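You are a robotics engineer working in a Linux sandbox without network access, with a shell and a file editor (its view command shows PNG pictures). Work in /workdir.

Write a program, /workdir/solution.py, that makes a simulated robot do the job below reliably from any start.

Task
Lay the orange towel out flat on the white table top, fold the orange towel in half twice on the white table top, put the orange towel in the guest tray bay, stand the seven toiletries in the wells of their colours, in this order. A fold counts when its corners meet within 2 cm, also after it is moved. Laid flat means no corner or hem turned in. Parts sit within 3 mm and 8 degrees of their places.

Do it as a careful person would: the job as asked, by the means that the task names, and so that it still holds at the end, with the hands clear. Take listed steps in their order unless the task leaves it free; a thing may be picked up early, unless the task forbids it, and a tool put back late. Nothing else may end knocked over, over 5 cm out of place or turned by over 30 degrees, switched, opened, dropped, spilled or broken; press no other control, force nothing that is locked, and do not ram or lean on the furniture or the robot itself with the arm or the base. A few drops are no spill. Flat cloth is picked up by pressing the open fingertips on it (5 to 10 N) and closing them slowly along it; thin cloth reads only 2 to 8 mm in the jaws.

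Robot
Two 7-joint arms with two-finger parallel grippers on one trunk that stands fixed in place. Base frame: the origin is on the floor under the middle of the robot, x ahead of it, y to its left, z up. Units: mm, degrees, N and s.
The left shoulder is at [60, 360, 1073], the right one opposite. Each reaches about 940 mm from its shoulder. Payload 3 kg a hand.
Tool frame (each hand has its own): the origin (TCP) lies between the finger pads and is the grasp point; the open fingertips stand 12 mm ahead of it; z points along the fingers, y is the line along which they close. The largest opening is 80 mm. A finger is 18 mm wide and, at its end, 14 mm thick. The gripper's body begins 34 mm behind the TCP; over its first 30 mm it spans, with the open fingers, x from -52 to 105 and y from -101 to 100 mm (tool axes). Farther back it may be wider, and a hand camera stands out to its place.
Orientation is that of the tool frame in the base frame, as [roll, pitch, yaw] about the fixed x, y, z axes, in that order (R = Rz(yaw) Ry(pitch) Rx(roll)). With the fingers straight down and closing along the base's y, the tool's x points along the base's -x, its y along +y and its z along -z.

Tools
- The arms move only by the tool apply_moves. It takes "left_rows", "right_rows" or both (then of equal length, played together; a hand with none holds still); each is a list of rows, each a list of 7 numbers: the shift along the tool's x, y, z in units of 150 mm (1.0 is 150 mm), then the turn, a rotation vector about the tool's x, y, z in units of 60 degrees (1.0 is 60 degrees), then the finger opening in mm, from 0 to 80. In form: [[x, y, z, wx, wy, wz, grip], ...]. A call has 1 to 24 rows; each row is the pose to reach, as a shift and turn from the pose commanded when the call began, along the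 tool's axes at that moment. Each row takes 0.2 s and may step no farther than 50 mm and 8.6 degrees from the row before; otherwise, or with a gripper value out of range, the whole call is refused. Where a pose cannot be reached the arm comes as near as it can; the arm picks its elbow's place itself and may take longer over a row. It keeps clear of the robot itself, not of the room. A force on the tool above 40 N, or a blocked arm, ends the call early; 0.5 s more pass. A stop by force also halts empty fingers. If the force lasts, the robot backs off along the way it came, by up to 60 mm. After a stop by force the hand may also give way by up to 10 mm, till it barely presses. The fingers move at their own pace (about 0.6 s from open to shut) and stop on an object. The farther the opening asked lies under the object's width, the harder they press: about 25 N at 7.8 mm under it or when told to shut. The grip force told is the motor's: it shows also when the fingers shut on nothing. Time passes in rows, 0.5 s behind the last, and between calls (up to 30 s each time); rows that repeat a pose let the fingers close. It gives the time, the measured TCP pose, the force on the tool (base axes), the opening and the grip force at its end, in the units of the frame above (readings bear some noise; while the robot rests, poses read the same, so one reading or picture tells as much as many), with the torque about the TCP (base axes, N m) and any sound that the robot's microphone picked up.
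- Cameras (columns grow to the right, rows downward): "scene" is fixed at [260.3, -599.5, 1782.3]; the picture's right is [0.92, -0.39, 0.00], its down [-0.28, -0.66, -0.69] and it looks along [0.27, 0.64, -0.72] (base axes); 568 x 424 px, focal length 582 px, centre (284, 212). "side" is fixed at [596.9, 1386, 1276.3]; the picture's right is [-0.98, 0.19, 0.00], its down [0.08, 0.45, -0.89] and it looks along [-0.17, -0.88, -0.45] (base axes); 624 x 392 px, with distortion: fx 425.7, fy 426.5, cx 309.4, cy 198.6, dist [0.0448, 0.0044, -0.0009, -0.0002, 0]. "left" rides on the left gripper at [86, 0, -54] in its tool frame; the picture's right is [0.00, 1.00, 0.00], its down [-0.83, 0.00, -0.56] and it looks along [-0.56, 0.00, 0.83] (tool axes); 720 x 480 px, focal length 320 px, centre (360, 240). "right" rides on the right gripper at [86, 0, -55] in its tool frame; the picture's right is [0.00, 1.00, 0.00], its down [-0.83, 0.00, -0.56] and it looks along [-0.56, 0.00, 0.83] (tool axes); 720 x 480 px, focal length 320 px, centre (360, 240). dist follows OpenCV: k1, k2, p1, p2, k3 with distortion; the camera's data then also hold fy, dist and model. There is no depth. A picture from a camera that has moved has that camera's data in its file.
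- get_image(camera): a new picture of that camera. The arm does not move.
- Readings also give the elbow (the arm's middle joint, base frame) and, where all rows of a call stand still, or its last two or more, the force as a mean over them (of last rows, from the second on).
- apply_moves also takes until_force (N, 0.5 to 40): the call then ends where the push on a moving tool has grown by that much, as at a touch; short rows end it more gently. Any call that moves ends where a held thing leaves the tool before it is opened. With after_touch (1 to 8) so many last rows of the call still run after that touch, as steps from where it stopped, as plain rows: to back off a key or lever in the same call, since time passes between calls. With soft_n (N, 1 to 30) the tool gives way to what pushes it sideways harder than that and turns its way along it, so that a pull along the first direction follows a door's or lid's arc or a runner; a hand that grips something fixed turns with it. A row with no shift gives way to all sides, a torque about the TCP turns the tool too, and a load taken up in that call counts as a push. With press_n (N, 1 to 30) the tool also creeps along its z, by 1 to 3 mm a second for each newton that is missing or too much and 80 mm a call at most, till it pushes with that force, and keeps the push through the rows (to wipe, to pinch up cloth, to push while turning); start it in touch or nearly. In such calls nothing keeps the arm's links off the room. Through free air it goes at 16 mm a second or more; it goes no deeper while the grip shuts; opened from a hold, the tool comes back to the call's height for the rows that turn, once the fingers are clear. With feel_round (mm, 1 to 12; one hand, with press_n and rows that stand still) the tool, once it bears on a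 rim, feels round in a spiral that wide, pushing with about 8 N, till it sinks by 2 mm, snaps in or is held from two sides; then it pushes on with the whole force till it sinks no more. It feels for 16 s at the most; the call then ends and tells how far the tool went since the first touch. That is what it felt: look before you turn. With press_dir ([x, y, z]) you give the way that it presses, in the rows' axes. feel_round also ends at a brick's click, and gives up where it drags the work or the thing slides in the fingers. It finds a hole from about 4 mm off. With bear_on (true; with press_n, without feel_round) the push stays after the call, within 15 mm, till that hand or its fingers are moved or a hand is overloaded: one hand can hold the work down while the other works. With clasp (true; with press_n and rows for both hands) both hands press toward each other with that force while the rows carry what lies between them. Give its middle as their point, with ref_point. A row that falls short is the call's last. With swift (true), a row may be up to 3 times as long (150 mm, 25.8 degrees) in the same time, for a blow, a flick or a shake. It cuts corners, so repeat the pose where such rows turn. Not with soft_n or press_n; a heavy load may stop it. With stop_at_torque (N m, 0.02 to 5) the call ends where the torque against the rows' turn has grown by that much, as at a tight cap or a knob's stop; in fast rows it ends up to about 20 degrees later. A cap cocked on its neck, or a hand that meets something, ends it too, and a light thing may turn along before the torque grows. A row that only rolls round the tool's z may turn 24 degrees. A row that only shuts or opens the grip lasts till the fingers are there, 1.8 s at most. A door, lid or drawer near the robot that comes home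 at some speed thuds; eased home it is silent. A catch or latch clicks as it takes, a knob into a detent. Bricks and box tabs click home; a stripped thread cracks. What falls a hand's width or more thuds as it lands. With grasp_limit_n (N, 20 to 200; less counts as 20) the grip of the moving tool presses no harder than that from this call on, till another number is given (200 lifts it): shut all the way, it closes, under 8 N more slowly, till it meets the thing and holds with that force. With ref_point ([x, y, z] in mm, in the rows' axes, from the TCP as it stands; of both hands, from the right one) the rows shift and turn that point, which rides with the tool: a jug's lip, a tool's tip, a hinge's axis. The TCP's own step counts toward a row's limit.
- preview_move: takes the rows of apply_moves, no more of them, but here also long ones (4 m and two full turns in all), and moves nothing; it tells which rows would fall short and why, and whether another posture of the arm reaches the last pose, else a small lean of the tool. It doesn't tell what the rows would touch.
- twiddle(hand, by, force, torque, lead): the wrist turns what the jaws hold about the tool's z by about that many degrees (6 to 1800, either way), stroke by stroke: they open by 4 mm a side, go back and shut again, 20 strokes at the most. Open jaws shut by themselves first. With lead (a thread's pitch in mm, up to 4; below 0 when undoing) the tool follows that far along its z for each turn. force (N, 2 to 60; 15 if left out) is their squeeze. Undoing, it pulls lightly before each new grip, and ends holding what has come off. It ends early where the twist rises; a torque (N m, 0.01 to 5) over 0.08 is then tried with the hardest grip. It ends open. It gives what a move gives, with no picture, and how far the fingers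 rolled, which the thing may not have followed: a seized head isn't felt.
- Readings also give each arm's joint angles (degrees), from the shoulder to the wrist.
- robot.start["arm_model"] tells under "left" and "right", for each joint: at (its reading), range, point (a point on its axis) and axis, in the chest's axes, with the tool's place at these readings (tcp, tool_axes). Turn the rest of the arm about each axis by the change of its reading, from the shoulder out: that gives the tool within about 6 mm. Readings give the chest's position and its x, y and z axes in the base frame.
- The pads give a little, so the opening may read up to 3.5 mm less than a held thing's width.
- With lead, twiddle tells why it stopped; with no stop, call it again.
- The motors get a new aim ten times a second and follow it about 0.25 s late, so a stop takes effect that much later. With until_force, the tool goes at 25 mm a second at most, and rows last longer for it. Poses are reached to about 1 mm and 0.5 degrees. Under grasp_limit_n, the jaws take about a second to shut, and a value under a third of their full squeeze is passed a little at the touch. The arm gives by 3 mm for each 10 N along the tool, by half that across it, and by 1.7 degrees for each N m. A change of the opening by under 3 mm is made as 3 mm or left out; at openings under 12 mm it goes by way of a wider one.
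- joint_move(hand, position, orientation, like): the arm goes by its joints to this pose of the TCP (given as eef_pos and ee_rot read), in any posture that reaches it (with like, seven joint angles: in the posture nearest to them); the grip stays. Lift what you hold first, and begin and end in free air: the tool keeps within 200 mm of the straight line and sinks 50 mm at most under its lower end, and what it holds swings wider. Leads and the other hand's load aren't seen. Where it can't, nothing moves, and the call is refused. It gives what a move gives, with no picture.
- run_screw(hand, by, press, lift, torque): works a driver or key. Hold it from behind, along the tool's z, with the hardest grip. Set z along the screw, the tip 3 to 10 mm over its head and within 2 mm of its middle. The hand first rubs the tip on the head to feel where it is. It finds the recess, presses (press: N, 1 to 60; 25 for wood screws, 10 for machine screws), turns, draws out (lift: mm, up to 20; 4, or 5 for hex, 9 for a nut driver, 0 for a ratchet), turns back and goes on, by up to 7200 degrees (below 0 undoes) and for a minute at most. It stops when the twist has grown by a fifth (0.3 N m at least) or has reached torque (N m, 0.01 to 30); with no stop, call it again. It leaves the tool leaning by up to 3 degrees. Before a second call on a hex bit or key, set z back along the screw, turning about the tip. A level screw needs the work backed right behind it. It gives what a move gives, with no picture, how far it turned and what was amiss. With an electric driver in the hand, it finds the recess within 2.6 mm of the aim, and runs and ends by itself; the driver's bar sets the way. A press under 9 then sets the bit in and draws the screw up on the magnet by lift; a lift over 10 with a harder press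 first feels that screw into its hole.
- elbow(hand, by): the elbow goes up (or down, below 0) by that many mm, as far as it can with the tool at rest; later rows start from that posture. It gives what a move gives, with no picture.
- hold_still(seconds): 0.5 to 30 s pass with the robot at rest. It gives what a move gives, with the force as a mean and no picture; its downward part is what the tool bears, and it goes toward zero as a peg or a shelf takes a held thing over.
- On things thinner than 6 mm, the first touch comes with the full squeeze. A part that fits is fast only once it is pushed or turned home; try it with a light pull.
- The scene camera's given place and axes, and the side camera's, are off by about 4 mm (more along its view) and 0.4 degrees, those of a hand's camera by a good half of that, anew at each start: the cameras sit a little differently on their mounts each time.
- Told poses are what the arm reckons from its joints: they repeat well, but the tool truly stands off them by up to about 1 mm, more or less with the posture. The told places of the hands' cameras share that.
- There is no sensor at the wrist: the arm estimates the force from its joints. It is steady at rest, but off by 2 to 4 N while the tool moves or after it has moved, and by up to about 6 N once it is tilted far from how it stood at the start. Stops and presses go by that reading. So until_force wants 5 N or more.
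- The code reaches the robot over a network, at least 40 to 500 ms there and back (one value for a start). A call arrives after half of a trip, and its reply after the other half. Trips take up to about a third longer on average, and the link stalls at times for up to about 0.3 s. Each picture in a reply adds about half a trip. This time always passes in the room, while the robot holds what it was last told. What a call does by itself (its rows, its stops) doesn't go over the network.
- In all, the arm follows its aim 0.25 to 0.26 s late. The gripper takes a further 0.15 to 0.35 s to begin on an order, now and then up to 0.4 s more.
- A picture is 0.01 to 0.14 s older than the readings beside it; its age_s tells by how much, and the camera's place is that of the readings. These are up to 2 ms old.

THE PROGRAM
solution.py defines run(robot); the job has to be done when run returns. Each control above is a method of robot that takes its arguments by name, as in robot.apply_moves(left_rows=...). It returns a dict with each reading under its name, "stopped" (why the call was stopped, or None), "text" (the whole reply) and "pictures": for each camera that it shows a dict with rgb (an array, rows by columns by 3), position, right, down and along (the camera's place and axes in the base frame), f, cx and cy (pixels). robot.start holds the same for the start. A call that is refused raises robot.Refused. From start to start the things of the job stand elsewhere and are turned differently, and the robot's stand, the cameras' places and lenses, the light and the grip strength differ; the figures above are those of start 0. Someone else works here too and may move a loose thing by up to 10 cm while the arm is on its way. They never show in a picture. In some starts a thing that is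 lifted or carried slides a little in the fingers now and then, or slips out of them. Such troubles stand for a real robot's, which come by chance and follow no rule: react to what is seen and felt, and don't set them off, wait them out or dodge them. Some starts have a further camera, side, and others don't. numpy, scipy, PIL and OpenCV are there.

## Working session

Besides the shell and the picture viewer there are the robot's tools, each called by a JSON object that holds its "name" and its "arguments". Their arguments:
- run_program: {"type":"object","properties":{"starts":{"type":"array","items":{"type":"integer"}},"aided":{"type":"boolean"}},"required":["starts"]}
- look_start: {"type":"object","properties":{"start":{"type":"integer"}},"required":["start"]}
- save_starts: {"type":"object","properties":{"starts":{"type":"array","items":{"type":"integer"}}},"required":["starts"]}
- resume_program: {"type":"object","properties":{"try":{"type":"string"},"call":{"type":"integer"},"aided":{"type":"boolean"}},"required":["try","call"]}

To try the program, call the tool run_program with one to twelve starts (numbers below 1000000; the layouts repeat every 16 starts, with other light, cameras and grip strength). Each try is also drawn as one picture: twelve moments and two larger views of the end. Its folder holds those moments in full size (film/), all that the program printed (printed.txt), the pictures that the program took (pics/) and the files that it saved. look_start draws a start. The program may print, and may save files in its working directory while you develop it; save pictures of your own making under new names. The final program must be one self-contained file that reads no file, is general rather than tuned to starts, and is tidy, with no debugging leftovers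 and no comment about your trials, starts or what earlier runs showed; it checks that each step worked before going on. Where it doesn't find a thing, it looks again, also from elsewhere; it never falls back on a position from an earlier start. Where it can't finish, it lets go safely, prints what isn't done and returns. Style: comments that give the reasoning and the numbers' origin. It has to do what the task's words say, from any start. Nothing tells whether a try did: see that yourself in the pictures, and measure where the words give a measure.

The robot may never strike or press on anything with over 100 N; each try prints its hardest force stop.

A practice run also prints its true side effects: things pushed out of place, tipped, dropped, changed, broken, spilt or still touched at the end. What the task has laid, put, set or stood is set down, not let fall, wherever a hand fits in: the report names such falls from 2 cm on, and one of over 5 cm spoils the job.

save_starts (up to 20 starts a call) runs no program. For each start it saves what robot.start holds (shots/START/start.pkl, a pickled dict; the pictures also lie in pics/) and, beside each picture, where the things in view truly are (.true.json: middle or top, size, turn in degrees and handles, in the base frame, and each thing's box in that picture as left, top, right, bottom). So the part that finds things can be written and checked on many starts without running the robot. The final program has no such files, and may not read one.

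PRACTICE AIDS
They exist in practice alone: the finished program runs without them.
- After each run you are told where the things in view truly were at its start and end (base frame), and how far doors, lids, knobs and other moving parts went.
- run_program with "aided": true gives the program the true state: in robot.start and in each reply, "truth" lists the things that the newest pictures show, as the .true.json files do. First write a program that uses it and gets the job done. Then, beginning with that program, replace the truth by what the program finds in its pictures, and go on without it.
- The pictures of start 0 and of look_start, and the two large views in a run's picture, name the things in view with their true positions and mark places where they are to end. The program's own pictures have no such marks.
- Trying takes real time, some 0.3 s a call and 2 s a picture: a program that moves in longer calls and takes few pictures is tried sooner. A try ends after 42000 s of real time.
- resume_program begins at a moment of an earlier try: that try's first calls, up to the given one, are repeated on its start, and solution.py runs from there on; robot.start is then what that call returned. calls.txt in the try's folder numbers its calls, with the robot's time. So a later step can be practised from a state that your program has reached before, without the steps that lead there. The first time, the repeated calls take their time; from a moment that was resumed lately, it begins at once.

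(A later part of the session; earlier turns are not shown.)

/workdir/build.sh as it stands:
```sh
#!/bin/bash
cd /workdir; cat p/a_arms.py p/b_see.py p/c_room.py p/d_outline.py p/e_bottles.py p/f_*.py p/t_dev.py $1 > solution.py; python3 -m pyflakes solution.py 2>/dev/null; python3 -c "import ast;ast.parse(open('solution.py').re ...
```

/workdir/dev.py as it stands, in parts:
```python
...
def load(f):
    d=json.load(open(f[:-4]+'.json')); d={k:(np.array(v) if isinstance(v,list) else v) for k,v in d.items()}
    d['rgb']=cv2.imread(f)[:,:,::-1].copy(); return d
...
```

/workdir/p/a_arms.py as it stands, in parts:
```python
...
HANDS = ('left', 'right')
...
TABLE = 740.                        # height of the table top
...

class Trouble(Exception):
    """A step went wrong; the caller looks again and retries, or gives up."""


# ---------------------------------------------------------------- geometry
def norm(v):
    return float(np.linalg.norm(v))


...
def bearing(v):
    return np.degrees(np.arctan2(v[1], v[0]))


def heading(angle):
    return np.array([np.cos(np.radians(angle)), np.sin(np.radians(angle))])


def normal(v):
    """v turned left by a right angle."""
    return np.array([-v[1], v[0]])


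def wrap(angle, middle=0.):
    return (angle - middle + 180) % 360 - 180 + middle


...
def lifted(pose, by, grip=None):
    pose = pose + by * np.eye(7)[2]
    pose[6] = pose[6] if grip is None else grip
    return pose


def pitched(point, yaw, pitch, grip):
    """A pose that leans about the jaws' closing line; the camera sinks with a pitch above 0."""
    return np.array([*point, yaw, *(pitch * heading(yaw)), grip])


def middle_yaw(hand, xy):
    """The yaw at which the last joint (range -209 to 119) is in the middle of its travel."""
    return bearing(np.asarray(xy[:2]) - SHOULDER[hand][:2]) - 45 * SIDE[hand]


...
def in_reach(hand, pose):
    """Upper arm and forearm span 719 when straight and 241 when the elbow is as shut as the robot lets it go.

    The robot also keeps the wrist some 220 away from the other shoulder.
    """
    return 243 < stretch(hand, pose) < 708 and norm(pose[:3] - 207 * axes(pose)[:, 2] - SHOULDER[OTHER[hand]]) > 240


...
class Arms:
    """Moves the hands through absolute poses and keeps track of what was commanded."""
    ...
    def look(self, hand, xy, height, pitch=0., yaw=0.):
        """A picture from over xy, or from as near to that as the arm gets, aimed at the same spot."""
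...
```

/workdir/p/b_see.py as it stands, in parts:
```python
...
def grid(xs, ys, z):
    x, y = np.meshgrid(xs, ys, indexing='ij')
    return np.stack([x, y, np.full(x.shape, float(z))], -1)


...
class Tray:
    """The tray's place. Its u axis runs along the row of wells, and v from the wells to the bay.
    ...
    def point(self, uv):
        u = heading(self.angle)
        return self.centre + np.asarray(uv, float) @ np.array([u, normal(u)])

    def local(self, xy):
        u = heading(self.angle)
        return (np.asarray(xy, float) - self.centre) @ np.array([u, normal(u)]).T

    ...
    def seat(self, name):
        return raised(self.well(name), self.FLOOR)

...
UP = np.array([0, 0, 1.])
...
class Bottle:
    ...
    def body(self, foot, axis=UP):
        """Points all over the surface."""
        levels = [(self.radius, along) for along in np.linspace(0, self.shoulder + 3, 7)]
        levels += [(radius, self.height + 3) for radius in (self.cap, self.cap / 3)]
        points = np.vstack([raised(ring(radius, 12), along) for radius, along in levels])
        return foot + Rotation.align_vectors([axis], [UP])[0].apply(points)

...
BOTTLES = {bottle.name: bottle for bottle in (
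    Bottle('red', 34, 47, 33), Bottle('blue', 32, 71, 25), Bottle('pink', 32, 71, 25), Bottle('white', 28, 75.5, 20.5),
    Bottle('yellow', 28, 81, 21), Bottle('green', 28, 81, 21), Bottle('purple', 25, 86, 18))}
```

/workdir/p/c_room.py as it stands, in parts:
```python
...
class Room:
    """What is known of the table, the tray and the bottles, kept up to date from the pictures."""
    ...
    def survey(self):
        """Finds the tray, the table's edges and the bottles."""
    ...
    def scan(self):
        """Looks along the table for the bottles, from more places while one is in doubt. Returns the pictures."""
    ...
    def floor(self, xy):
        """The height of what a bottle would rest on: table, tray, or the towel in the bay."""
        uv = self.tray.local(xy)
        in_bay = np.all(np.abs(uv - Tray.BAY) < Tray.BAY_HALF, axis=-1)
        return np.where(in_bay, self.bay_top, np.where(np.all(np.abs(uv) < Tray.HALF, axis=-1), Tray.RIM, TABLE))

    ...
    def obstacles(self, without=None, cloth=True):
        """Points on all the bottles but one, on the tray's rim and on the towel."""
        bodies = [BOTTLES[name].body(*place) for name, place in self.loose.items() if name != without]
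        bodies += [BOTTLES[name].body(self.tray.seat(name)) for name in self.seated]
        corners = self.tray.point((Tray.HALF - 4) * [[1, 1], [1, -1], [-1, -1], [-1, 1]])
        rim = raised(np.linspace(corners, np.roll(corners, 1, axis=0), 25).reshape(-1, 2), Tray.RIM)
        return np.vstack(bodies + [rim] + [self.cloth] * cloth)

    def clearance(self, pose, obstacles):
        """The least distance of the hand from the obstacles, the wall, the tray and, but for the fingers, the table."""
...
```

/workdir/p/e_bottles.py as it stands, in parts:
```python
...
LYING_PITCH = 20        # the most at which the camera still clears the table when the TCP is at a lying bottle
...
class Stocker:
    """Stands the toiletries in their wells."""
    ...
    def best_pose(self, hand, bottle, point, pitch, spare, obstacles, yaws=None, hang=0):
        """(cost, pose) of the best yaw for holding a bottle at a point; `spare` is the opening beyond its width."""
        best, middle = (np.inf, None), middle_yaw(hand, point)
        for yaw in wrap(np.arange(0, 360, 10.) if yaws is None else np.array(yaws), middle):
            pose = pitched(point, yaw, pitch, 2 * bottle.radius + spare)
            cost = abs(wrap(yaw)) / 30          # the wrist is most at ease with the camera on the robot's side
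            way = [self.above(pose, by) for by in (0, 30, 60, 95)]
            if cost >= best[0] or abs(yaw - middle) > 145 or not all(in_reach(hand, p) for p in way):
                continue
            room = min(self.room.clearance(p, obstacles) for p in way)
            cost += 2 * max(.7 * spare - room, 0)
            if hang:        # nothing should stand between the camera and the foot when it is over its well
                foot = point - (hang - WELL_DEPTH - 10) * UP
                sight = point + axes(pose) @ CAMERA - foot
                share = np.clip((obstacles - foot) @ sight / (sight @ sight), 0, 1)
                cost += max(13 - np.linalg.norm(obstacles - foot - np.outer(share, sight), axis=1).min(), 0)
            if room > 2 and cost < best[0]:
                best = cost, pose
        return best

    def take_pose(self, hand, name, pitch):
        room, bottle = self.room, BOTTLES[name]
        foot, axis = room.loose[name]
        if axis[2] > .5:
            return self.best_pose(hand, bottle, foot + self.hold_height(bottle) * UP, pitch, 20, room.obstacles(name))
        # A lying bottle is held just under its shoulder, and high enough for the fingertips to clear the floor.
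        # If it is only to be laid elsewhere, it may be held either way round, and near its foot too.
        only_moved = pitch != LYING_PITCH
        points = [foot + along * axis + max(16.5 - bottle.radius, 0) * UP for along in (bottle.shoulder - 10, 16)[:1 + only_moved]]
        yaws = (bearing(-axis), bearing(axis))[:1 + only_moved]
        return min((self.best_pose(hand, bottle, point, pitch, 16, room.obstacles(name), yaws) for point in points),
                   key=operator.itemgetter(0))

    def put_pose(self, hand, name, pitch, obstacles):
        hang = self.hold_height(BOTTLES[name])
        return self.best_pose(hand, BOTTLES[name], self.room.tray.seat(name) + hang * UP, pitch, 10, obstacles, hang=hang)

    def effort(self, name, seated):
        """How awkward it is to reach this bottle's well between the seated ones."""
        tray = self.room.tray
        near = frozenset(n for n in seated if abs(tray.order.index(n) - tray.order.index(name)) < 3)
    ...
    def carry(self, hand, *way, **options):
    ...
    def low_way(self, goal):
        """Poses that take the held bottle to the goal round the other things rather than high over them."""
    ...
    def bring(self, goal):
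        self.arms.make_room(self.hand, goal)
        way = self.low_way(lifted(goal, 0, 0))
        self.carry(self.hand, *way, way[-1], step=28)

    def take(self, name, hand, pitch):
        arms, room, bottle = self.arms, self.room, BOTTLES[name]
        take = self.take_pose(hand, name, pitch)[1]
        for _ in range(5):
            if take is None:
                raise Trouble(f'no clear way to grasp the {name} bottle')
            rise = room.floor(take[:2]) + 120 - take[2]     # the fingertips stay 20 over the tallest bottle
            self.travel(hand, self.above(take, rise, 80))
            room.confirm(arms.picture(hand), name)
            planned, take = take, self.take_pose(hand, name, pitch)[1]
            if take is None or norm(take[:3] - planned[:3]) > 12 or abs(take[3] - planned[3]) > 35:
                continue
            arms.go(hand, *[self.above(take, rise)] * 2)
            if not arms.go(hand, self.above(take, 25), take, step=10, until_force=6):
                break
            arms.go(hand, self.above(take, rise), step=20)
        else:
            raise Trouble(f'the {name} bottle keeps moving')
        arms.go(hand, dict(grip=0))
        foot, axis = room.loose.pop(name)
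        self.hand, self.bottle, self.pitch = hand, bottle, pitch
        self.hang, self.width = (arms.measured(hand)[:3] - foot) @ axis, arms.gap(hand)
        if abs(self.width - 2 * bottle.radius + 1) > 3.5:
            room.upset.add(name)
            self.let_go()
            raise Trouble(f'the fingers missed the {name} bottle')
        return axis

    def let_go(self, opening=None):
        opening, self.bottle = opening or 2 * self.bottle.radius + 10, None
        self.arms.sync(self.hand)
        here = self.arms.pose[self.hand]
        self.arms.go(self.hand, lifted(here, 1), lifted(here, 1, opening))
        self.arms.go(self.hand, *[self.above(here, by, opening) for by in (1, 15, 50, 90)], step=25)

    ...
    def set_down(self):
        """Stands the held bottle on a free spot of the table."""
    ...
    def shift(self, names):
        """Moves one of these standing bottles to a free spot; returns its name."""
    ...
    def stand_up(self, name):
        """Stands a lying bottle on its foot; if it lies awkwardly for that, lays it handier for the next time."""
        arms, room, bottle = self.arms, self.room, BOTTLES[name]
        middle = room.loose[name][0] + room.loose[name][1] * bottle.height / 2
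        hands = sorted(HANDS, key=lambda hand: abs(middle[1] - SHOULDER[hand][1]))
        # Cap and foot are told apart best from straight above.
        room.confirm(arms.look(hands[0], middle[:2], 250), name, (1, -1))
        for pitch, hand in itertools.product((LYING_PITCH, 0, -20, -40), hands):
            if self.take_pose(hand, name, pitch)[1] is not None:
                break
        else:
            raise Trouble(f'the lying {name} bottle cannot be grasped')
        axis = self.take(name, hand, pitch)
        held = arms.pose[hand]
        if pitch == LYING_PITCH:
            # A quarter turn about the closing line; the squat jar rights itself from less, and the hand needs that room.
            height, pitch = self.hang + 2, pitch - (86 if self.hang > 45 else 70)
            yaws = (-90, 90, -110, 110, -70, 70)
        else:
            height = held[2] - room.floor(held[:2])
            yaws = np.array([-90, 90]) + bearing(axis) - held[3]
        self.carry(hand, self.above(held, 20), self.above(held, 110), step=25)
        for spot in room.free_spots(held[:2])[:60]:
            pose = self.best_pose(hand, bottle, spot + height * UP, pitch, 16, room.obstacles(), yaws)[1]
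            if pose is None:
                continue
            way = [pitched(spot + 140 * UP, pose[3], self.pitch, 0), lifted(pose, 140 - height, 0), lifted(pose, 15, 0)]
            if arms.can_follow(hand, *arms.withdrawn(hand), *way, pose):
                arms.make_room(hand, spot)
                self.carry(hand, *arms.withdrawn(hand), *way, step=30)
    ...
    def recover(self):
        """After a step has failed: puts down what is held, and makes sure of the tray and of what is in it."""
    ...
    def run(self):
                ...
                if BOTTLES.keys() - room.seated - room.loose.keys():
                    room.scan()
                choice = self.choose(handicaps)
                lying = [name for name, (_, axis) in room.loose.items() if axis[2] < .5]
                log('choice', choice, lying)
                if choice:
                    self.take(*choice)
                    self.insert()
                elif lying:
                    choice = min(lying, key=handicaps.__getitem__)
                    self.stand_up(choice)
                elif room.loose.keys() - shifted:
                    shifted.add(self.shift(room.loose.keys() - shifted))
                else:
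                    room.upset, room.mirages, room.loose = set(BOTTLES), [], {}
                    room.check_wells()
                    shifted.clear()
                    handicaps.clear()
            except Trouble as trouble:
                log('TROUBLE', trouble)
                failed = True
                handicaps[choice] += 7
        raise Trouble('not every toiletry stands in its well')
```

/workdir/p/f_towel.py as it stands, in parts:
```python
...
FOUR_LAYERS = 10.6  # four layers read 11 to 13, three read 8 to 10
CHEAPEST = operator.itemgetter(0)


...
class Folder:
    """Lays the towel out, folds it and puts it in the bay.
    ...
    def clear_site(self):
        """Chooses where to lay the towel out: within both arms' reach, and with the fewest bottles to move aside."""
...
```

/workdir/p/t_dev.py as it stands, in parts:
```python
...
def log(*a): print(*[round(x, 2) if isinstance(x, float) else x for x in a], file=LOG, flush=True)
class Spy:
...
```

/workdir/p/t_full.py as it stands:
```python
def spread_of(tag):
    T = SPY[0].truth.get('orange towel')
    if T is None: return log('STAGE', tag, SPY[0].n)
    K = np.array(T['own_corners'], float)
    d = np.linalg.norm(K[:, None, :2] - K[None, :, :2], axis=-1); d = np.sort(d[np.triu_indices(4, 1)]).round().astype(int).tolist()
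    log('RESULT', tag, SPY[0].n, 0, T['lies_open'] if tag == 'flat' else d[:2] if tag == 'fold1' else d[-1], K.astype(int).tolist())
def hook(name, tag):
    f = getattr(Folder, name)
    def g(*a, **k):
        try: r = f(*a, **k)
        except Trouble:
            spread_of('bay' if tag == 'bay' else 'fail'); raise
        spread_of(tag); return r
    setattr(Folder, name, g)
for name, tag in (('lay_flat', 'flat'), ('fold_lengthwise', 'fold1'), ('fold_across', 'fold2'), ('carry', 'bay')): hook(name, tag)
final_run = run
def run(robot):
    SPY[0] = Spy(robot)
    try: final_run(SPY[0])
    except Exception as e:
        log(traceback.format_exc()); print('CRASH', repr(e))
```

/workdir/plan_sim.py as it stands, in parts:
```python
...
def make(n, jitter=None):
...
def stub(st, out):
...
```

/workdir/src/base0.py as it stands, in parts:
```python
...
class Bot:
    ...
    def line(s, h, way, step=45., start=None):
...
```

```bash
cd /workdir; sed -n 345,400p runs/054_start87/log.txt | cut -c1-240; echo; sed -n 200,214p runs/054_start82/log.txt | cut -c1-240
```

```text
   short 1.3
[204] apply 1s t=480.1  R [ 541.5 -367.4  806.9] [ 180.   22. -150.] F [-0.1  0.5  1.2] gap 42.0 [-42  26  40 149  23  -8 -61] 
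[205] apply 1s t=482.1  R [ 541.4 -368.1  896.2] [ 180.   22. -150.] F [-0.4  0.8  0.3] gap 42.0 [-63   8  64 151  32   8 -62] 
choice ('purple', 'right', 0) []
[206] apply 1s t=483.2  R [ 541.8 -367.4  895.9] [ 180.   22. -150.] F [0.1 0.8 0.7] gap 42.0 [-63   8  64 151  32   7 -62] 
[207] apply 1s t=484.3  R [ 542.7 -368.4  969.3] [ 180.   22. -150.] F [-0.3 -0.1  1.1] gap 42.0 [-64 -16  64 147  54  30 -74] 
[208] joint 2s t=486.8 {'hand': 'right', 'position': [489.9506102993184, -366.5171085032912, 1000.0], 'orientation': [180, 0, 180], 'like': [-0.8684118810337391, -10, 0, 140, 0, 50, -0.8684118810337391]} R [ 489.9 -366.5  999.9] [-180.    0
[209] apply 2s t=490.3  R [626.4 -33.  859.8] [-180.   -0. -180.] F [0.  0.2 1. ] gap 80.0 [ 16  35  15 103 -12  44  38] 
[210] get_i 1s t=None {'camera': 'right'} 
[211] apply 1s t=491.8  R [627.2 -34.2 860.1] [-180.   -0. -180.] F [0.  0.8 0.4] gap 44.8 [ 16  35  15 103 -12  44  38] 
[212] apply 2s t=494.7 {'until_force': 6} R [627.7 -34.5 805. ] [-180.   -0. -180.] F [-1.2  0.1  0.5] gap 44.8 [ 17  41  13 102 -14  39  38] 
[213] apply 1s t=496.0  R [627.7 -34.5 805.2] [-180.   -0. -180.] F [-1.3 -0.1  0.7] gap 24.9 [ 17  41  13 102 -14  39  38] 
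[214] apply 3s t=499.0  R [773.  -76.8 827.2] [-180.   -0.  169.] F [-1.9 -0.2  0. ] gap 0.0 [ 16  58  10  65 -10  58  36] row 10 (right hand): the held thing left the tool
     TRUTH purple bath foam miniature [736.0, -37.0, 785.0] 0
[215] apply 1s t=500.6  R [772.9 -76.7 828.6] [-180.   -0.  169.] F [-1.2 -0.3 -0.9] gap 79.4 [ 16  58  10  65 -10  58  36] 
[216] apply 1s t=502.5  R [773.  -76.8 916.9] [-180.   -0.  169.] F [-1.7  0.2  0. ] gap 79.4 [15 51 10 64 -9 66 36] 
TROUBLE a bottle slipped in the fingers
[217] apply 3s t=506.6  R [ 538.8 -244.3  967.2] [-180.  -34.  -90.] F [-0.3 -0.8  0.2] gap 79.4 [  8   7  16 127 -36  67 -46] 
[218] get_i 1s t=None {'camera': 'right'} 
   well red [-1.6 -0.9  0. ] 0.93
   well blue [ 1.7 -0.4  0. ] 0.88
   well pink [-0.5 -0.7  0. ] 0.87
   well white [-1.5  0.4  0. ] 0.81
   well yellow [ 1.4 -0.7  0. ] 0.84
   well green [ 2.3 -0.2  0. ] 0.81
   well purple [-12. -12.   0.] 0.0
[219] apply 3s t=511.0  R [ 635.1 -385.  1017.6] [180.   1. 180.] F [-1.   1.   1.6] gap 79.4 [ -6   8   3 117   0  54  -2] 
[220] get_i 1s t=None {'camera': 'right'} 
[221] apply 2s t=514.1  R [ 636.  -164.2 1016.2] [-180.    1.  180.] F [-0.6 -1.2  0.3] gap 79.4 [  8  13  12 110  -4  56  21] 
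[222] get_i 1s t=None {'camera': 'right'} 
[223] apply 2s t=517.5  R [ 635.2   54.3 1017.7] [-180.    1.  180.] F [-1.8  0.3  0.6] gap 79.4 [ 24  32  15  82 -10  66  41] 
[224] get_i 1s t=None {'camera': 'right'} 
choice ('purple', 'right', 12) []
[225] apply 2s t=520.7  R [737.7 -35.6 859.9] [-180.   12. -180.] F [-1.1  0.2  0.4] gap 79.4 [ 19  46   9  85 -18  40  38] 
[226] get_i 1s t=None {'camera': 'right'} 
[227] apply 1s t=522.7  R [739.4 -36.8 860.3] [ 180.   12. -180.] F [-1.3  0.3  0.8] gap 44.5 [ 18  46   9  85 -18  40  38] 
[228] apply 2s t=525.6 {'until_force': 6} R [739.7 -36.9 805. ] [-180.   12. -180.] F [0.4 0.9 2.1] gap 44.5 [ 19  52   8  83 -19  36  38] 
[229] apply 1s t=526.9  R [739.6 -36.9 805. ] [-180.   12. -180.] F [0.6 0.9 2.1] gap 24.9 [ 19  52   8  83 -19  36  38] 
[230] apply 2s t=528.9  R [730.8 -81.7 829.4] [ 180.   12. -179.] F [0.  1.8 4.2] gap 16.7 [ 15  45   9  93 -19  32  34] row 6 (right hand): the force on the tool passed its limit at 40 N (the readings are from after the stop)
     TRUTH purple bath foam miniature [733.0, -82.0, 785.0] 3
TROUBLE a bottle slipped in the fingers
[231] apply 4s t=532.9  R [814.3 -74.6 853.6] [-180.   12. -180.] F [-0.4  0.9  0.2] gap 16.5 [ 16  58   9  64 -16  48  29] 
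     TRUTH purple bath foam miniature [817.0, -75.0, 807.0] 3
[232] apply 3s t=535.5 {'until_force': 5} R [814.6 -73.5 831.2] [-180.   12. -180.] F [-1.6  1.7  2. ] gap 16.5 [ 16  60   8  63 -16  47  30] row 9 (right hand): the force on the tool changed by as much as was asked
     TRUTH purple bath foam miniature [817.0, -74.0, 785.0] 2
[233] apply 1s t=536.8  R [814.2 -73.8 832.6] [-180.   12. -180.] F [-1.1  1.7  1.6] gap 34.6 [ 16  60   8  63 -16  47  30] 
     TRUTH purple bath foam miniature [819.0, -76.0, 785.0] 0
[234] apply 1s t=538.6  R [795.1 -74.3 921.2] [-180.   12. -180.] F [-0.9  0.1  1.4] gap 34.6 [ 16  48   9  72 -15  50  30] 
[235] apply 3s t=542.5  R [ 539.6 -244.   967.4] [180. -34. -90.] F [-1.2 -0.6  0.8] gap 79.6 [ 10   7  14 127 -36  67 -46] 
[236] get_i 1s t=None {'camera': 'right'} 
   well red [-1.6 -0.9  0. ] 0.94
   well blue [ 1.5 -0.4  0. ] 0.89
   well pink [-0.6 -0.9  0. ] 0.86
   well white [-0.9  0.1  0. ] 0.83
   well yellow [ 0.9 -0.8  0. ] 0.83
   well green [ 2.3 -0.1  0. ] 0.83

[121] apply 16s t=323.7  R [513.5 147.5 762.8] [165.   0. 180.] F [-2.5 -1.8  5. ] gap 10.1 [ 14  55  34 100 -37  26  66] 
     TRUTH [[550, 122, 761], [550, 127, 756], [553, 148, 801], [548, 122, 767]] 0.24 801.0
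[122] apply 16s t=326.7  R [ 511.9  237.4 1001. ] [ 180.   -0. -180.] F [-1.7  1.1 -2.6] gap 9.4 [ 29  48  38  66 -28  75  65] 
     TRUTH [[554, 217, 997], [542, 205, 990], [552, 251, 1035], [551, 216, 1002]] 0.08 1035.0
[123] apply 36s t=332.4  R [ 341.3 -202.6 1010.9] [-180.   -0.  -90.] F [ 0.6  1.4 -2.9] gap 9.0 [-96  60 126 159 -46  73 -23] 
     TRUTH [[362, -157, 1008], [374, -168, 995], [327, -165, 1045], [363, -162, 1014]] 0.08 1045.0
[124] apply 25s t=336.9  R [ 483.3 -202.3  815.5] [-180.    0.  -90.] F [-1.4 -0.8 -1. ] gap 9.0 [-56  45  68 140 -69  45 -24] 
     TRUTH [[503, -154, 807], [497, -171, 763], [470, -165, 851], [505, -161, 817]] 0.22 851.0
[125] apply 9s t=338.0  R [ 501.3 -202.3  816.6] [180.  -0. -90.] F [-1.6  1.  -1.9] gap 9.0 [-54  46  67 137 -68  46 -26] 
     TRUTH [[522, -155, 809], [501, -168, 765], [488, -165, 852], [523, -161, 818]] 0.22 852.0
[126] apply 15s t=340.1  R [ 528.8 -202.3  816.5] [180.   0. -90.] F [-0.4 -0.9 -1.2] gap 61.9 [-52  48  66 132 -67  48 -28] 
     TRUTH [[539, -151, 749], [506, -169, 749], [547, -158, 761], [548, -156, 751]] 0.25 786.0
[127] apply 2s t=341.7  R [ 528.6 -202.6  901.3] [-180.    0.  -90.] F [-2.7 -0.3 -1.4] gap 61.9 [-62  43  81 134 -56  54 -33] 
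RESULT bay 127 0 44 [[539, -151, 749], [506, -169, 749], [547, -158, 761], [548, -156, 751]]
TROUBLE a layer slipped from the fingers
```

```bash
cd /workdir; cat > slips.py <<'E'
import glob,re,sys
for f in sorted(glob.glob('runs/*/log.txt')):
    L=open(f).read().split('\n'); ch=''
    for i,l in enumerate(L):
        if l.startswith('choice'): ch=l[7:40]
        if 'TROUBLE a bottle slipped' in l or ('TROUBLE' in l and 'slip' in l and 'towel' not in l and 'layer' not in l):
            seg=L[max(i-7,0):i]
            ev=[s for s in seg if 'left the' in s or 'passed its limit' in s]
            tr=[s.strip()[6:] for s in seg if 'TRUTH' in s]
            m=re.search(r'\[(\d+)\].*?[LR] \[(.*?)\] \[(.*?)\].*row (\d+)',ev[-1]) if ev else None
            print(f[5:-8],ch,m.groups() if m else '', tr[-1:] )
E
python3 slips.py | sed -E 's/ +/ /g' | cut -c1-200; ls -d runs/0[2-5]*_start* | sed -E 's/runs\/([0-9]+)_.*/\1/' | uniq -c | tr '\n' ' '
```

```text
026_start34 ('green', 'right', 0) ('56', ' 584.5 -329.3 909.3', '-180. 0. -180.', '14') ['green shampoo miniature [522.0, -251.0, 760.0] 90']
026_start35 ('yellow', 'right', 12) ('84', ' 850. -417.9 908.6', '-180. 12. 180.', '4') []
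026_start37 ('purple', 'right', 12) ('131', ' 389.2 -466.5 911. ', '-178. 7. -132.', '16') ['purple bath foam miniature [341.0, -603.0, 722.0] 167']
026_start41 ('blue', 'right', 0) ('96', ' 658.9 -183.5 909.7', ' 180. 0. -180.', '7') ['blue shower gel miniature [712.0, -75.0, 756.0] 90']
026_start42 ('red', 'right', 12) ('232', ' 445.5 -582.2 906. ', '-180. 12. -180.', '9') ['red face cream pot [498.0, -562.0, 757.0] 90']
027_start40 ('red', 'right', 22) [] ('84', ' 366.6 -443. 854.7', '-180. 22. -42.', '23') ['red face cream pot [363.0, -365.0, 763.0] 90']
027_start42 ('pink', 'right', 12) [] ('42', ' 757.5 -351.1 828.5', '-180. 12. -168.', '9') ['pink body lotion miniature [779.0, -328.0, 756.0] 90']
028_start37 ('blue', 'right', 0) [] ('31', ' 546.9 -426. 810.1', '-180. 0. -147.', '6') ['blue shower gel miniature [616.0, -415.0, 777.0] 0']
028_start40 ('pink', 'right', 0) [] ['pink body lotion miniature [499.0, -461.0, 803.0] 0']
028_start40 ('red', 'right', 22) [] ('145', ' 365. -472. 812.8', '180. 22. -30.', '4') ['red face cream pot [354.0, -467.0, 771.0] 0']
029_start41 ('blue', 'right', 0) [] ['blue shower gel miniature [649.0, -488.0, 777.0] 1']
045_start76 ('red', 'right', 0) [] ('346', ' 740.4 -510.2 824.5', '180. 0. 167.', '17') ['red face cream pot [781.0, -479.0, 765.0] 0']
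045_start78 ('green', 'right', 12) [] ['green shampoo miniature [681.0, -333.0, 788.0] 4']
045_start78 None [] ('290', ' 685.1 -487.9 819. ', '180. 0. 180.', '6') ['red face cream pot [690.0, -492.0, 765.0] 0']
045_start78 None [] ('290', ' 685.1 -487.9 819. ', '180. 0. 180.', '6') ['red face cream pot [690.0, -492.0, 765.0] 0']
052_start80 ('white', 'right', 0) [] ('202', ' 582.9 -175.5 821.7', '-180. 0. -169.', '14') ['white hand wash miniature [651.0, -155.0, 779.0] 0']
052_start80 ('white', 'left', 0) [] ('230', ' 515.3 -175.8 827.1', '-180. 0. -166.', '9') ['white hand wash miniature [582.0, -178.0, 779.0] 0']
052_start80 ('white', 'right', 12) [] ['white hand wash miniature [358.0, -75.0, 829.0] 23']
052_start89 ('purple', 'right', 0) [] ('226', ' 523.9 -524.1 825.8', '-180. 0. 159.', '12') ['purple bath foam miniature [593.0, -525.0, 785.0] 0']
054_start87 ('purple', 'right', 0) [] ('214', '773. -76.8 827.2', '-180. -0. 169.', '10') ['purple bath foam miniature [736.0, -37.0, 785.0] 0']
054_start87 ('purple', 'right', 12) [] ('230', '730.8 -81.7 829.4', ' 180. 12. -179.', '6') ['purple bath foam miniature [733.0, -82.0, 785.0] 3']
054_start91 ('pink', 'right', 30) [] ('170', ' 827.6 -257.8 865.4', '-180. 30. -170.', '5') ['pink body lotion miniature [891.0, -271.0, 756.0] 90']
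054_start91 ('red', 'right', -25) ['pink'] ('186', ' 724.5 -285.6 835. ', '-180. -25. -104.', '14') ['red face cream pot [714.0, -255.0, 765.0] 0']
054_start91 ('red', 'right', -15) ['pink'] ('203', ' 547.1 -572.2 827.6', '180. -15. 145.', '8') ['red face cream pot [565.0, -570.0, 765.0] 0']
054_start91 ('red', 'right', 12) ['pink'] ('219', ' 395.7 -562.4 806.6', '-180. 12. -98.', '11') ['red face cream pot [421.0, -575.0, 765.0] 0']
054_start91 ('red', 'right', 22) ['pink'] ('240', ' 416.9 -573.4 840.8', '-180. 21. -156.', '7') ['red face cream pot [416.0, -577.0, 765.0] 0']
      1 020       1 021       1 022       1 023      12 024       3 025      12 026      12 027       7 028       7 029       1 030       1 031      12 032       1 033      12 034       6 035       1 036       1 037       1 038       8 039       1 040       1 041       8 042       6 043      10 044       8 045       1 046       1 047       1 048       1 049       1 050       1 051       8 052       1 053       8 054 
```

```bash
cd /workdir; cat > fall_sim.py <<'E'
# offline: places where a carried bottle may come to lie, along the planned ways
import sys, pickle, copy, numpy as np, plan_sim as PS
S=PS.S; rng=np.random.default_rng(0); cases=[]
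for n in range(16):
    r=PS.make(n); st=S.Stocker(r); out=[]; PS.stub(st,out)
    take0,insert0=st.take,st.insert
    def take(name,hand,pitch):
        pose=st.take_pose(hand,name,pitch)[1]; take0(name,hand,pitch); r.arms.pose[hand]=pose.copy()
    def insert():
        put=st.put_pose(st.hand,st.bottle.name,st.pitch,r.obstacles())[1]
        way=np.array(st.low_way(S.lifted(put,0,0)))
        cases.append((n,st.bottle.name,way[:,:3].copy(),st.hang,copy.deepcopy(r.loose),set(r.seated),st.pitch))
        insert0()
    st.take,st.insert=take,insert
    f=S.Folder(r,st); f.clear_site()
    bay=r.tray.point(S.Tray.BAY); r.cloth=S.grid(bay[0]+np.arange(-125,126,20),bay[1]+np.arange(-80,81,20),760).reshape(-1,3)
    r.site=None; r.bay_top=S.Tray.FLOOR+18
    st.run(); print(n,out,flush=True)
pickle.dump(cases,open('ways.pkl','wb'))
E
time python3 fall_sim.py
python3 - <<'E'
import pickle,numpy as np
C=pickle.load(open('/workdir/ways.pkl','rb'))
H=np.concatenate([w[:,2]-h-740 for _,_,w,h,*_ in C]); print(len(C),np.percentile(H,[10,25,50,75,90]), np.mean([len(c[2]) for c in C]))
print('start h',np.percentile([c[2][0,2]-c[3]-740 for c in C],[10,25,50,75,90]))
E
```

```text
0 ['(yelL)', 'yelR', 'redR', 'pinR', 'whiR', 'purL12', 'greL', 'bluL12']
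1 ['bluR', 'redR', 'pinR12', 'greR12', 'yelR12', 'whiR12', 'purR']
2 ['pinR', 'bluR', 'greR', 'redR-25', 'whiR-15', 'purR22', 'yelR22']
3 ['(pinR)', 'pinR', 'purR', 'greR', 'redR', 'bluR', 'yelR12', 'whiR12']
4 ['(purL)', 'bluR', 'pinR', 'greR', 'yelR', 'redR12', 'whiR22', '(purL)', 'purR-25']
5 ['pinR', 'bluR', 'greR12', '(whiL)', '(purR12)', 'redR30', 'whiR-15', 'purR', 'yelR22']
6 ['(pinR)', 'yelR', 'redR', 'bluR', 'pinR', 'whiR', 'purR', 'greR30']
7 ['greR', 'bluR', 'redR12', 'whiR12', 'yelR12', 'pinR22', 'purR']
8 ['(greR)', '(whiR)', 'greR', 'pinR', 'yelR', 'bluR', 'redR22', 'whiR', 'purR']
9 ['(whiR)', 'yelR', 'pinR', 'greR', 'bluR', 'redR12', 'whiR', 'purR']
10 ['(greR)', 'whiR', 'greR', 'yelR12', 'pinR12', 'purR12', 'redR12', '(bluR-25)', 'bluR22']
11 ['(whiR)', '(redR)', 'yelR', 'greR', 'redR12', 'whiR', 'bluR22', 'pinR30', 'purR']
12 ['pinR', 'redR', 'yelR', 'bluR', 'greR', '(purR22)', '(whiR40)', 'whiR', 'purR']
13 ['(purR)', '(redR)', 'pinR', 'yelR', 'bluR', 'greR', 'redR22', 'whiR22', 'purR']
14 ['(bluR)', 'bluR', 'yelR12', 'greR12', 'pinR22', 'redR30', 'whiR-15', 'purR12']
15 ['(greL)', 'pinR', 'yelR', 'redR12', 'whiL', 'purR12', 'bluR22', '(greL)', 'greR30']
112 [22.         22.         28.         48.         65.86543703] 28.008928571428573
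start h [22.         22.         22.         24.36762415 37.80268693]
real	2m8.144s
user	2m8.077s
sys	0m0.192s
```

```bash
cd /workdir; cat > cov.py <<'E'
import sys, pickle, copy, numpy as np, plan_sim as PS, itertools, collections
from scipy import spatial
S=PS.S; C=pickle.load(open('ways.pkl','rb'))
def sample(rng):
    while True:
        n,name,way,hang,loose,seated,pitch=C[rng.integers(len(C))]
        r=ROOMS[n]; r.loose=copy.deepcopy(loose); r.seated=set(seated); b=S.BOTTLES[name]
        bay=r.tray.point(S.Tray.BAY); r.cloth=S.grid(bay[0]+np.arange(-125,126,20),bay[1]+np.arange(-80,81,20),760).reshape(-1,3); r.bay_top=S.Tray.FLOOR+18
        i=rng.integers(len(way)) if rng.random()<.8 else 0
        p=way[i]; h=p[2]-hang-r.floor(p[:2])
        if rng.random()>np.clip((h-10)/50,.15,1): continue
        ax=S.heading(rng.uniform(0,360)); foot=p[:2]+ax*b.radius+S.normal(ax)*rng.normal(0,20)
        ends=np.array([foot,foot+ax*b.height]); mid=ends.mean(0)
        if mid[0]<r.near+5 or mid[1]<r.right+5: return 'off',None,None
        if ends[:,0].max()>r.far-b.radius: continue
        z=r.floor(np.linspace(*ends,6)+np.array([-1,1])[:,None,None]*S.normal(ax)*b.radius*.8)
        if z.max()-z.min()>5: continue
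        foot=np.array([*foot,z.max()+b.radius]); axis=np.array([*ax,0])
        others=[S.BOTTLES[m].body(*q) for m,q in r.loose.items()]+[S.BOTTLES[m].body(r.tray.seat(m)) for m in r.seated]
        if spatial.cKDTree(np.vstack(others)).query(b.body(foot,axis))[0].min()<8: continue
        r.loose[name]=foot,axis
        return n,name,r
ROOMS={n:PS.make(n) for n in range(16)}
if __name__=='__main__':
    rng=np.random.default_rng(1); cnt=collections.Counter()
    for k in range(int(sys.argv[1])):
        n,name,r=sample(rng)
        if name is None: cnt['off']+=1; continue
        foot,axis=r.loose[name]; st=S.Stocker(r)
        def ok(): return next(((p,h) for p,h in itertools.product((20,0,-20,-40),S.HANDS) if st.take_pose(h,name,p)[1] is not None),None)
        res=ok(); tag='direct' if res and res[0]==20 else 'moved' if res else None
        if not tag:
            r.loose={name:r.loose[name]}; tag='cleared' if ok() else 'none'
        where='table' if foot[2]<760 else 'bay' if abs(r.tray.local(foot[:2])[1]-32)<105 else 'rim'
        cnt[tag,where]+=1
        if tag=='none':
            mid=foot+axis*S.BOTTLES[name].height/2
            print(n,name,where,'wall',round(r.far-mid[0]),'tray',(np.abs(r.tray.local(mid[:2]))-S.Tray.HALF).round(),r.tray.local(mid[:2]).round(),'mid',mid[:2].round(),'ax',round(S.bearing(axis)),flush=True)
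    print(cnt)
E
time python3 cov.py 200
```

```text
3 white table wall 459 tray [-159.   49.] [  -6. -194.] mid [ 534. -544.] ax 135
4 white table wall 137 tray [151. 166.] [316. 311.] mid [806.  11.] ax -70
1 pink table wall 132 tray [156. -68.] [321. -77.] mid [ 861. -427.] ax 33
0 purple table wall 94 tray [194.  24.] [359. 169.] mid [799. 219.] ax 37
15 purple table wall 87 tray [201.  83.] [ 366. -228.] mid [ 856. -428.] ax -99
1 purple table wall 317 tray [-29.  54.] [ 136. -199.] mid [ 676. -549.] ax 37
1 white table wall 93 tray [195. -41.] [360. 104.] mid [ 900. -246.] ax 72
5 red table wall 534 tray [-84.  24.] [ -81. -169.] mid [ 359. -419.] ax -24
13 red table wall 449 tray [-161.   77.] [   4. -222.] mid [ 444. -572.] ax -13
14 pink table wall 247 tray [ 41. -74.] [206. -71.] mid [ 646. -371.] ax -92
5 white rim wall 509 tray [-109.  -68.] [-56. -77.] mid [ 384. -327.] ax 37
1 red table wall 258 tray [ 30. -56.] [195.  89.] mid [ 735. -261.] ax -114
13 purple table wall 323 tray [-35.  44.] [ 130. -189.] mid [ 570. -539.] ax 172
6 green table wall 77 tray [ 211. -128.] [376. -17.] mid [ 916. -367.] ax 93
13 green table wall 353 tray [-65.  34.] [ 100. -179.] mid [ 540. -529.] ax -158
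11 white table wall 590 tray [-28.  28.] [-137. -173.] mid [ 353. -523.] ax 160
15 white rim wall 503 tray [-115.  -79.] [-50. -66.] mid [ 440. -266.] ax 37
9 purple table wall 503 tray [-115.   56.] [ -50. -201.] mid [ 440. -501.] ax 163
7 pink table wall 65 tray [223. -92.] [388.  53.] mid [ 928. -197.] ax 47
14 white table wall 329 tray [-41.  70.] [ 124. -215.] mid [ 564. -515.] ax 17
12 pink table wall 476 tray [-142.   27.] [ -23. -172.] mid [ 517. -522.] ax -166
11 blue table wall 34 tray [ 254. -138.] [419.  -7.] mid [ 909. -357.] ax 111
6 white table wall 461 tray [-157.   77.] [  -8. -222.] mid [ 532. -572.] ax -17
9 white table wall 308 tray [-20.  40.] [ 145. -185.] mid [ 635. -485.] ax 34
10 purple table wall 136 tray [152. -78.] [317. -67.] mid [ 907. -417.] ax 27
9 purple table wall 539 tray [-79.  77.] [ -86. -222.] mid [ 404. -522.] ax -160
6 blue table wall 350 tray [-62.  28.] [ 103. -173.] mid [ 643. -523.] ax 20
2 red table wall 206 tray [82. -4.] [ 247. -141.] mid [ 687. -391.] ax -107
Counter({('direct', 'table'): 67, ('moved', 'table'): 64, ('none', 'table'): 26, ('cleared', 'table'): 19, ('direct', 'rim'): 9, ('moved', 'rim'): 8, ('direct', 'bay'): 2, ('moved', 'bay'): 2, ('none', 'rim'): 2, 'off': 1})
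real	0m5.299s
user	0m5.419s
sys	0m0.044s
```

```bash
cd /workdir; python3 - <<'E'
s=open('p/e_bottles.py').read()
old=s[s.index("        # A lying bottle is held just under its shoulder"):s.index("    def put_pose(")]
new='''        # A lying bottle is held just under its shoulder, and high enough for the fingertips to clear the floor.
        # If it is only to be laid elsewhere, it may also be held near its foot, either way round, and askew:
        # the closing fingers then swing it into line.
        holds = [(0, 0, bottle.shoulder - 10)] if pitch == LYING_PITCH else itertools.product(
            (0, 25, -25, 50, -50), (0, 180), (bottle.shoulder - 10, 16))
        best, obstacles = (np.inf, None), room.obstacles(name)
        for skew, turn, along in holds:
            c, s = heading(abs(skew))
            spare = min(2 * bottle.radius * (1 / c - 1) + 18 * s / c + 16, 80 - 2 * bottle.radius)      # 18: a finger's width
            point = foot + along * axis + max(16.5 - bottle.radius, 0) * UP
            cost, pose = self.best_pose(hand, bottle, point, pitch, spare, obstacles, [bearing(-axis) + skew + turn])
            best = min(best, (cost + abs(skew) / 2, pose), key=CHEAPEST)
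        return best

'''
s=s.replace(old,new).replace("cost += 2 * max(.7 * spare - room, 0)","cost += 2 * max(.7 * min(spare, 20) - room, 0)")
open('p/e_bottles.py','w').write(s)
E
./build.sh p/t_full.py; sed -i 's/itertools.product((20,0,-20,-40),S.HANDS)/itertools.product((20,0,19,-20,-40),S.HANDS)/' cov.py; time python3 cov.py 300
```

```text
14 pink table wall 247 tray [ 41. -74.] [206. -71.] mid [ 646. -371.] ax -92
6 green table wall 77 tray [ 211. -128.] [376. -17.] mid [ 916. -367.] ax 93
11 blue table wall 34 tray [ 254. -138.] [419.  -7.] mid [ 909. -357.] ax 111
14 pink table wall 56 tray [232. -77.] [397.  68.] mid [ 837. -232.] ax 101
5 yellow table wall 73 tray [215.  59.] [380. 204.] mid [820. -46.] ax 99
10 blue bay wall 454 tray [-164.  -80.] [ -1. -65.] mid [ 589. -415.] ax 173
4 pink table wall 382 tray [-94.  28.] [  71. -173.] mid [ 561. -473.] ax 9
Counter({('moved', 'table'): 152, ('direct', 'table'): 95, ('moved', 'rim'): 14, ('direct', 'rim'): 12, ('cleared', 'table'): 11, ('none', 'table'): 6, ('direct', 'bay'): 5, 'off': 2, ('moved', 'bay'): 2, ('none', 'bay'): 1})
real	0m14.608s
user	0m14.761s
sys	0m0.040s
```

```bash
cd /workdir; python3 - <<'E'
s=open('p/e_bottles.py').read()
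s=s.replace("for pitch, hand in itertools.product((LYING_PITCH, 0, -20, -40), hands):\n            if self.take_pose(hand, name, pitch)[1] is not None:\n                break\n        else:\n            raise Trouble(f'the lying {name} bottle cannot be grasped')\n        axis = self.take(name, hand, pitch)\n",
"""cost, pitch, hand = min((self.take_pose(hand, name, pitch)[0] + 15 * (pitch != LYING_PITCH) + abs(pitch) / 10
                                 + 3 * hands.index(hand), pitch, hand) for pitch in (LYING_PITCH, 18, 0, -20, -40) for hand in HANDS)
        if cost == np.inf:
            raise Trouble(f'the lying {name} bottle cannot be grasped')
        log('   lying grasp', cost, pitch, hand, self.take_pose(hand, name, pitch)[1])
        self.take(name, hand, pitch)
""")
s=s.replace("""            yaws = np.array([-90, 90]) + bearing(axis) - held[3]
""","""            yaws = np.array([-90, 90]) + middle_yaw(hand, held)     # the wrist can then take it either way round
""")
s=s.replace("""            raise Trouble(f'the fingers missed the {name} bottle')
        return axis
""","""            raise Trouble(f'the fingers missed the {name} bottle')
""")
s=s.replace("""                elif lying:
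                    choice = min(lying, key=handicaps.__getitem__)
                    self.stand_up(choice)
                elif room.loose.keys() - shifted:
                    shifted.add(self.shift(room.loose.keys() - shifted))
""","""                elif any(handicaps[name] < 14 for name in lying):
                    choice = min(lying, key=handicaps.__getitem__)
                    self.stand_up(choice)
                elif room.loose.keys() - shifted - set(lying):
                    shifted.add(self.shift(room.loose.keys() - shifted - set(lying)))
""")
s=s.replace("raise Trouble('not every toiletry stands in its well')","raise Trouble('these toiletries are not in their wells: ' + ', '.join(sorted(BOTTLES.keys() - room.seated)))")
open('p/e_bottles.py','w').write(s)
s=open('p/f_towel.py').read().replace("CHEAPEST = operator.itemgetter(0)\n",""); open('p/f_towel.py','w').write(s)
s=open('p/a_arms.py').read().replace("\n\n\nclass Trouble","\nCHEAPEST = operator.itemgetter(0)       # of options that begin with their cost\n\n\nclass Trouble"); open('p/a_arms.py','w').write(s)
E
cat p/t_lying.py p/t_bottles.py
cat > p/t_knock.py <<'E'
def knock(room, st, name, rng):
    arms = room.arms
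    for hand, pitch in itertools.product(('right',), (0, 12, 22, -15, 30)):
        if st.take_pose(hand, name, pitch)[0] < 25: break
    else: return
    st.take(name, hand, pitch)
    obstacles = room.obstacles()
    for _ in range(300):
        kind = rng.integers(3)
        xy = [room.tray.point([rng.uniform(-130, 150), rng.uniform(-215, -175)]), np.array([room.far - rng.uniform(95, 140), rng.uniform(room.right + 100, room.right + 600)]),
              room.tray.point([rng.uniform(200, 300), rng.uniform(-200, 200)])][kind]
        yaw = wrap(rng.uniform(0, 360), middle_yaw(hand, xy))
        up = pitched([*xy, TABLE + st.hang + 8], yaw, pitch, 0)
        down = pitched([*xy, TABLE + st.hang * .8 + 12], yaw, pitch - 42, 0)
        mid = xy - 20 * heading(yaw)
        if abs(yaw - middle_yaw(hand, xy)) < 130 and all(in_reach(hand, p) and room.clearance(lifted(p, 0, 70), obstacles) > 6 for p in (up, down, lifted(down, 90))) and np.linalg.norm(obstacles[:, :2] - mid, axis=1).min() > 35 and mid[0] < room.far - 60 and mid[1] > room.right + 70: break
    else:
        return st.set_down()
    log('KNOCK', name, kind, xy, yaw)
    st.bring(up); st.carry(hand, lifted(up, 10), down, down); st.let_go(70); room.upset.add(name)
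def run(robot):
    SPY[0] = Spy(robot)
    try:
        room = Room(Arms(SPY[0])); st = Stocker(room); room.survey()
        Folder(room, st).look()
        rng = np.random.default_rng(int(1000 * abs(sum(v[0][0] for v in room.loose.values()))) // 997)
        names = list(rng.permutation(list(BOTTLES)))
        for name in names[:3]:
            try: knock(room, st, str(name), rng); room.scan()
            except Trouble as t: log('TROUBLE in knock', t); st.recover(); room.scan()
        log('KNOCKED')
        st.run()
    except Exception as e:
        log(traceback.format_exc()); print('CRASH', repr(e))
E
./build.sh p/t_lying.py
```

```text
def run(robot):
    arms = Arms(Spy(robot)); room = Room(arms)
    try:
        for h in HANDS: arms.go(h, dict(grip=80))
        room.survey(); room.check_wells(); room.upset = set(BOTTLES); room.loose = {}
        Stocker(room).run()
    except Exception as e:
        log(traceback.format_exc()); print('FAIL', repr(e))
def run(robot):
    arms = Arms(Spy(robot)); room = Room(arms)
    try:
        room.survey(); report(room)
        Stocker(room).run()
        arms.look('right', room.tray.point([0, -118]), 330)
    except Exception as e:
        log(traceback.format_exc()); print('FAIL', repr(e))
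```

```bash
cd /workdir; ./build.sh p/t_knock.py
```

```text
(no output)
```

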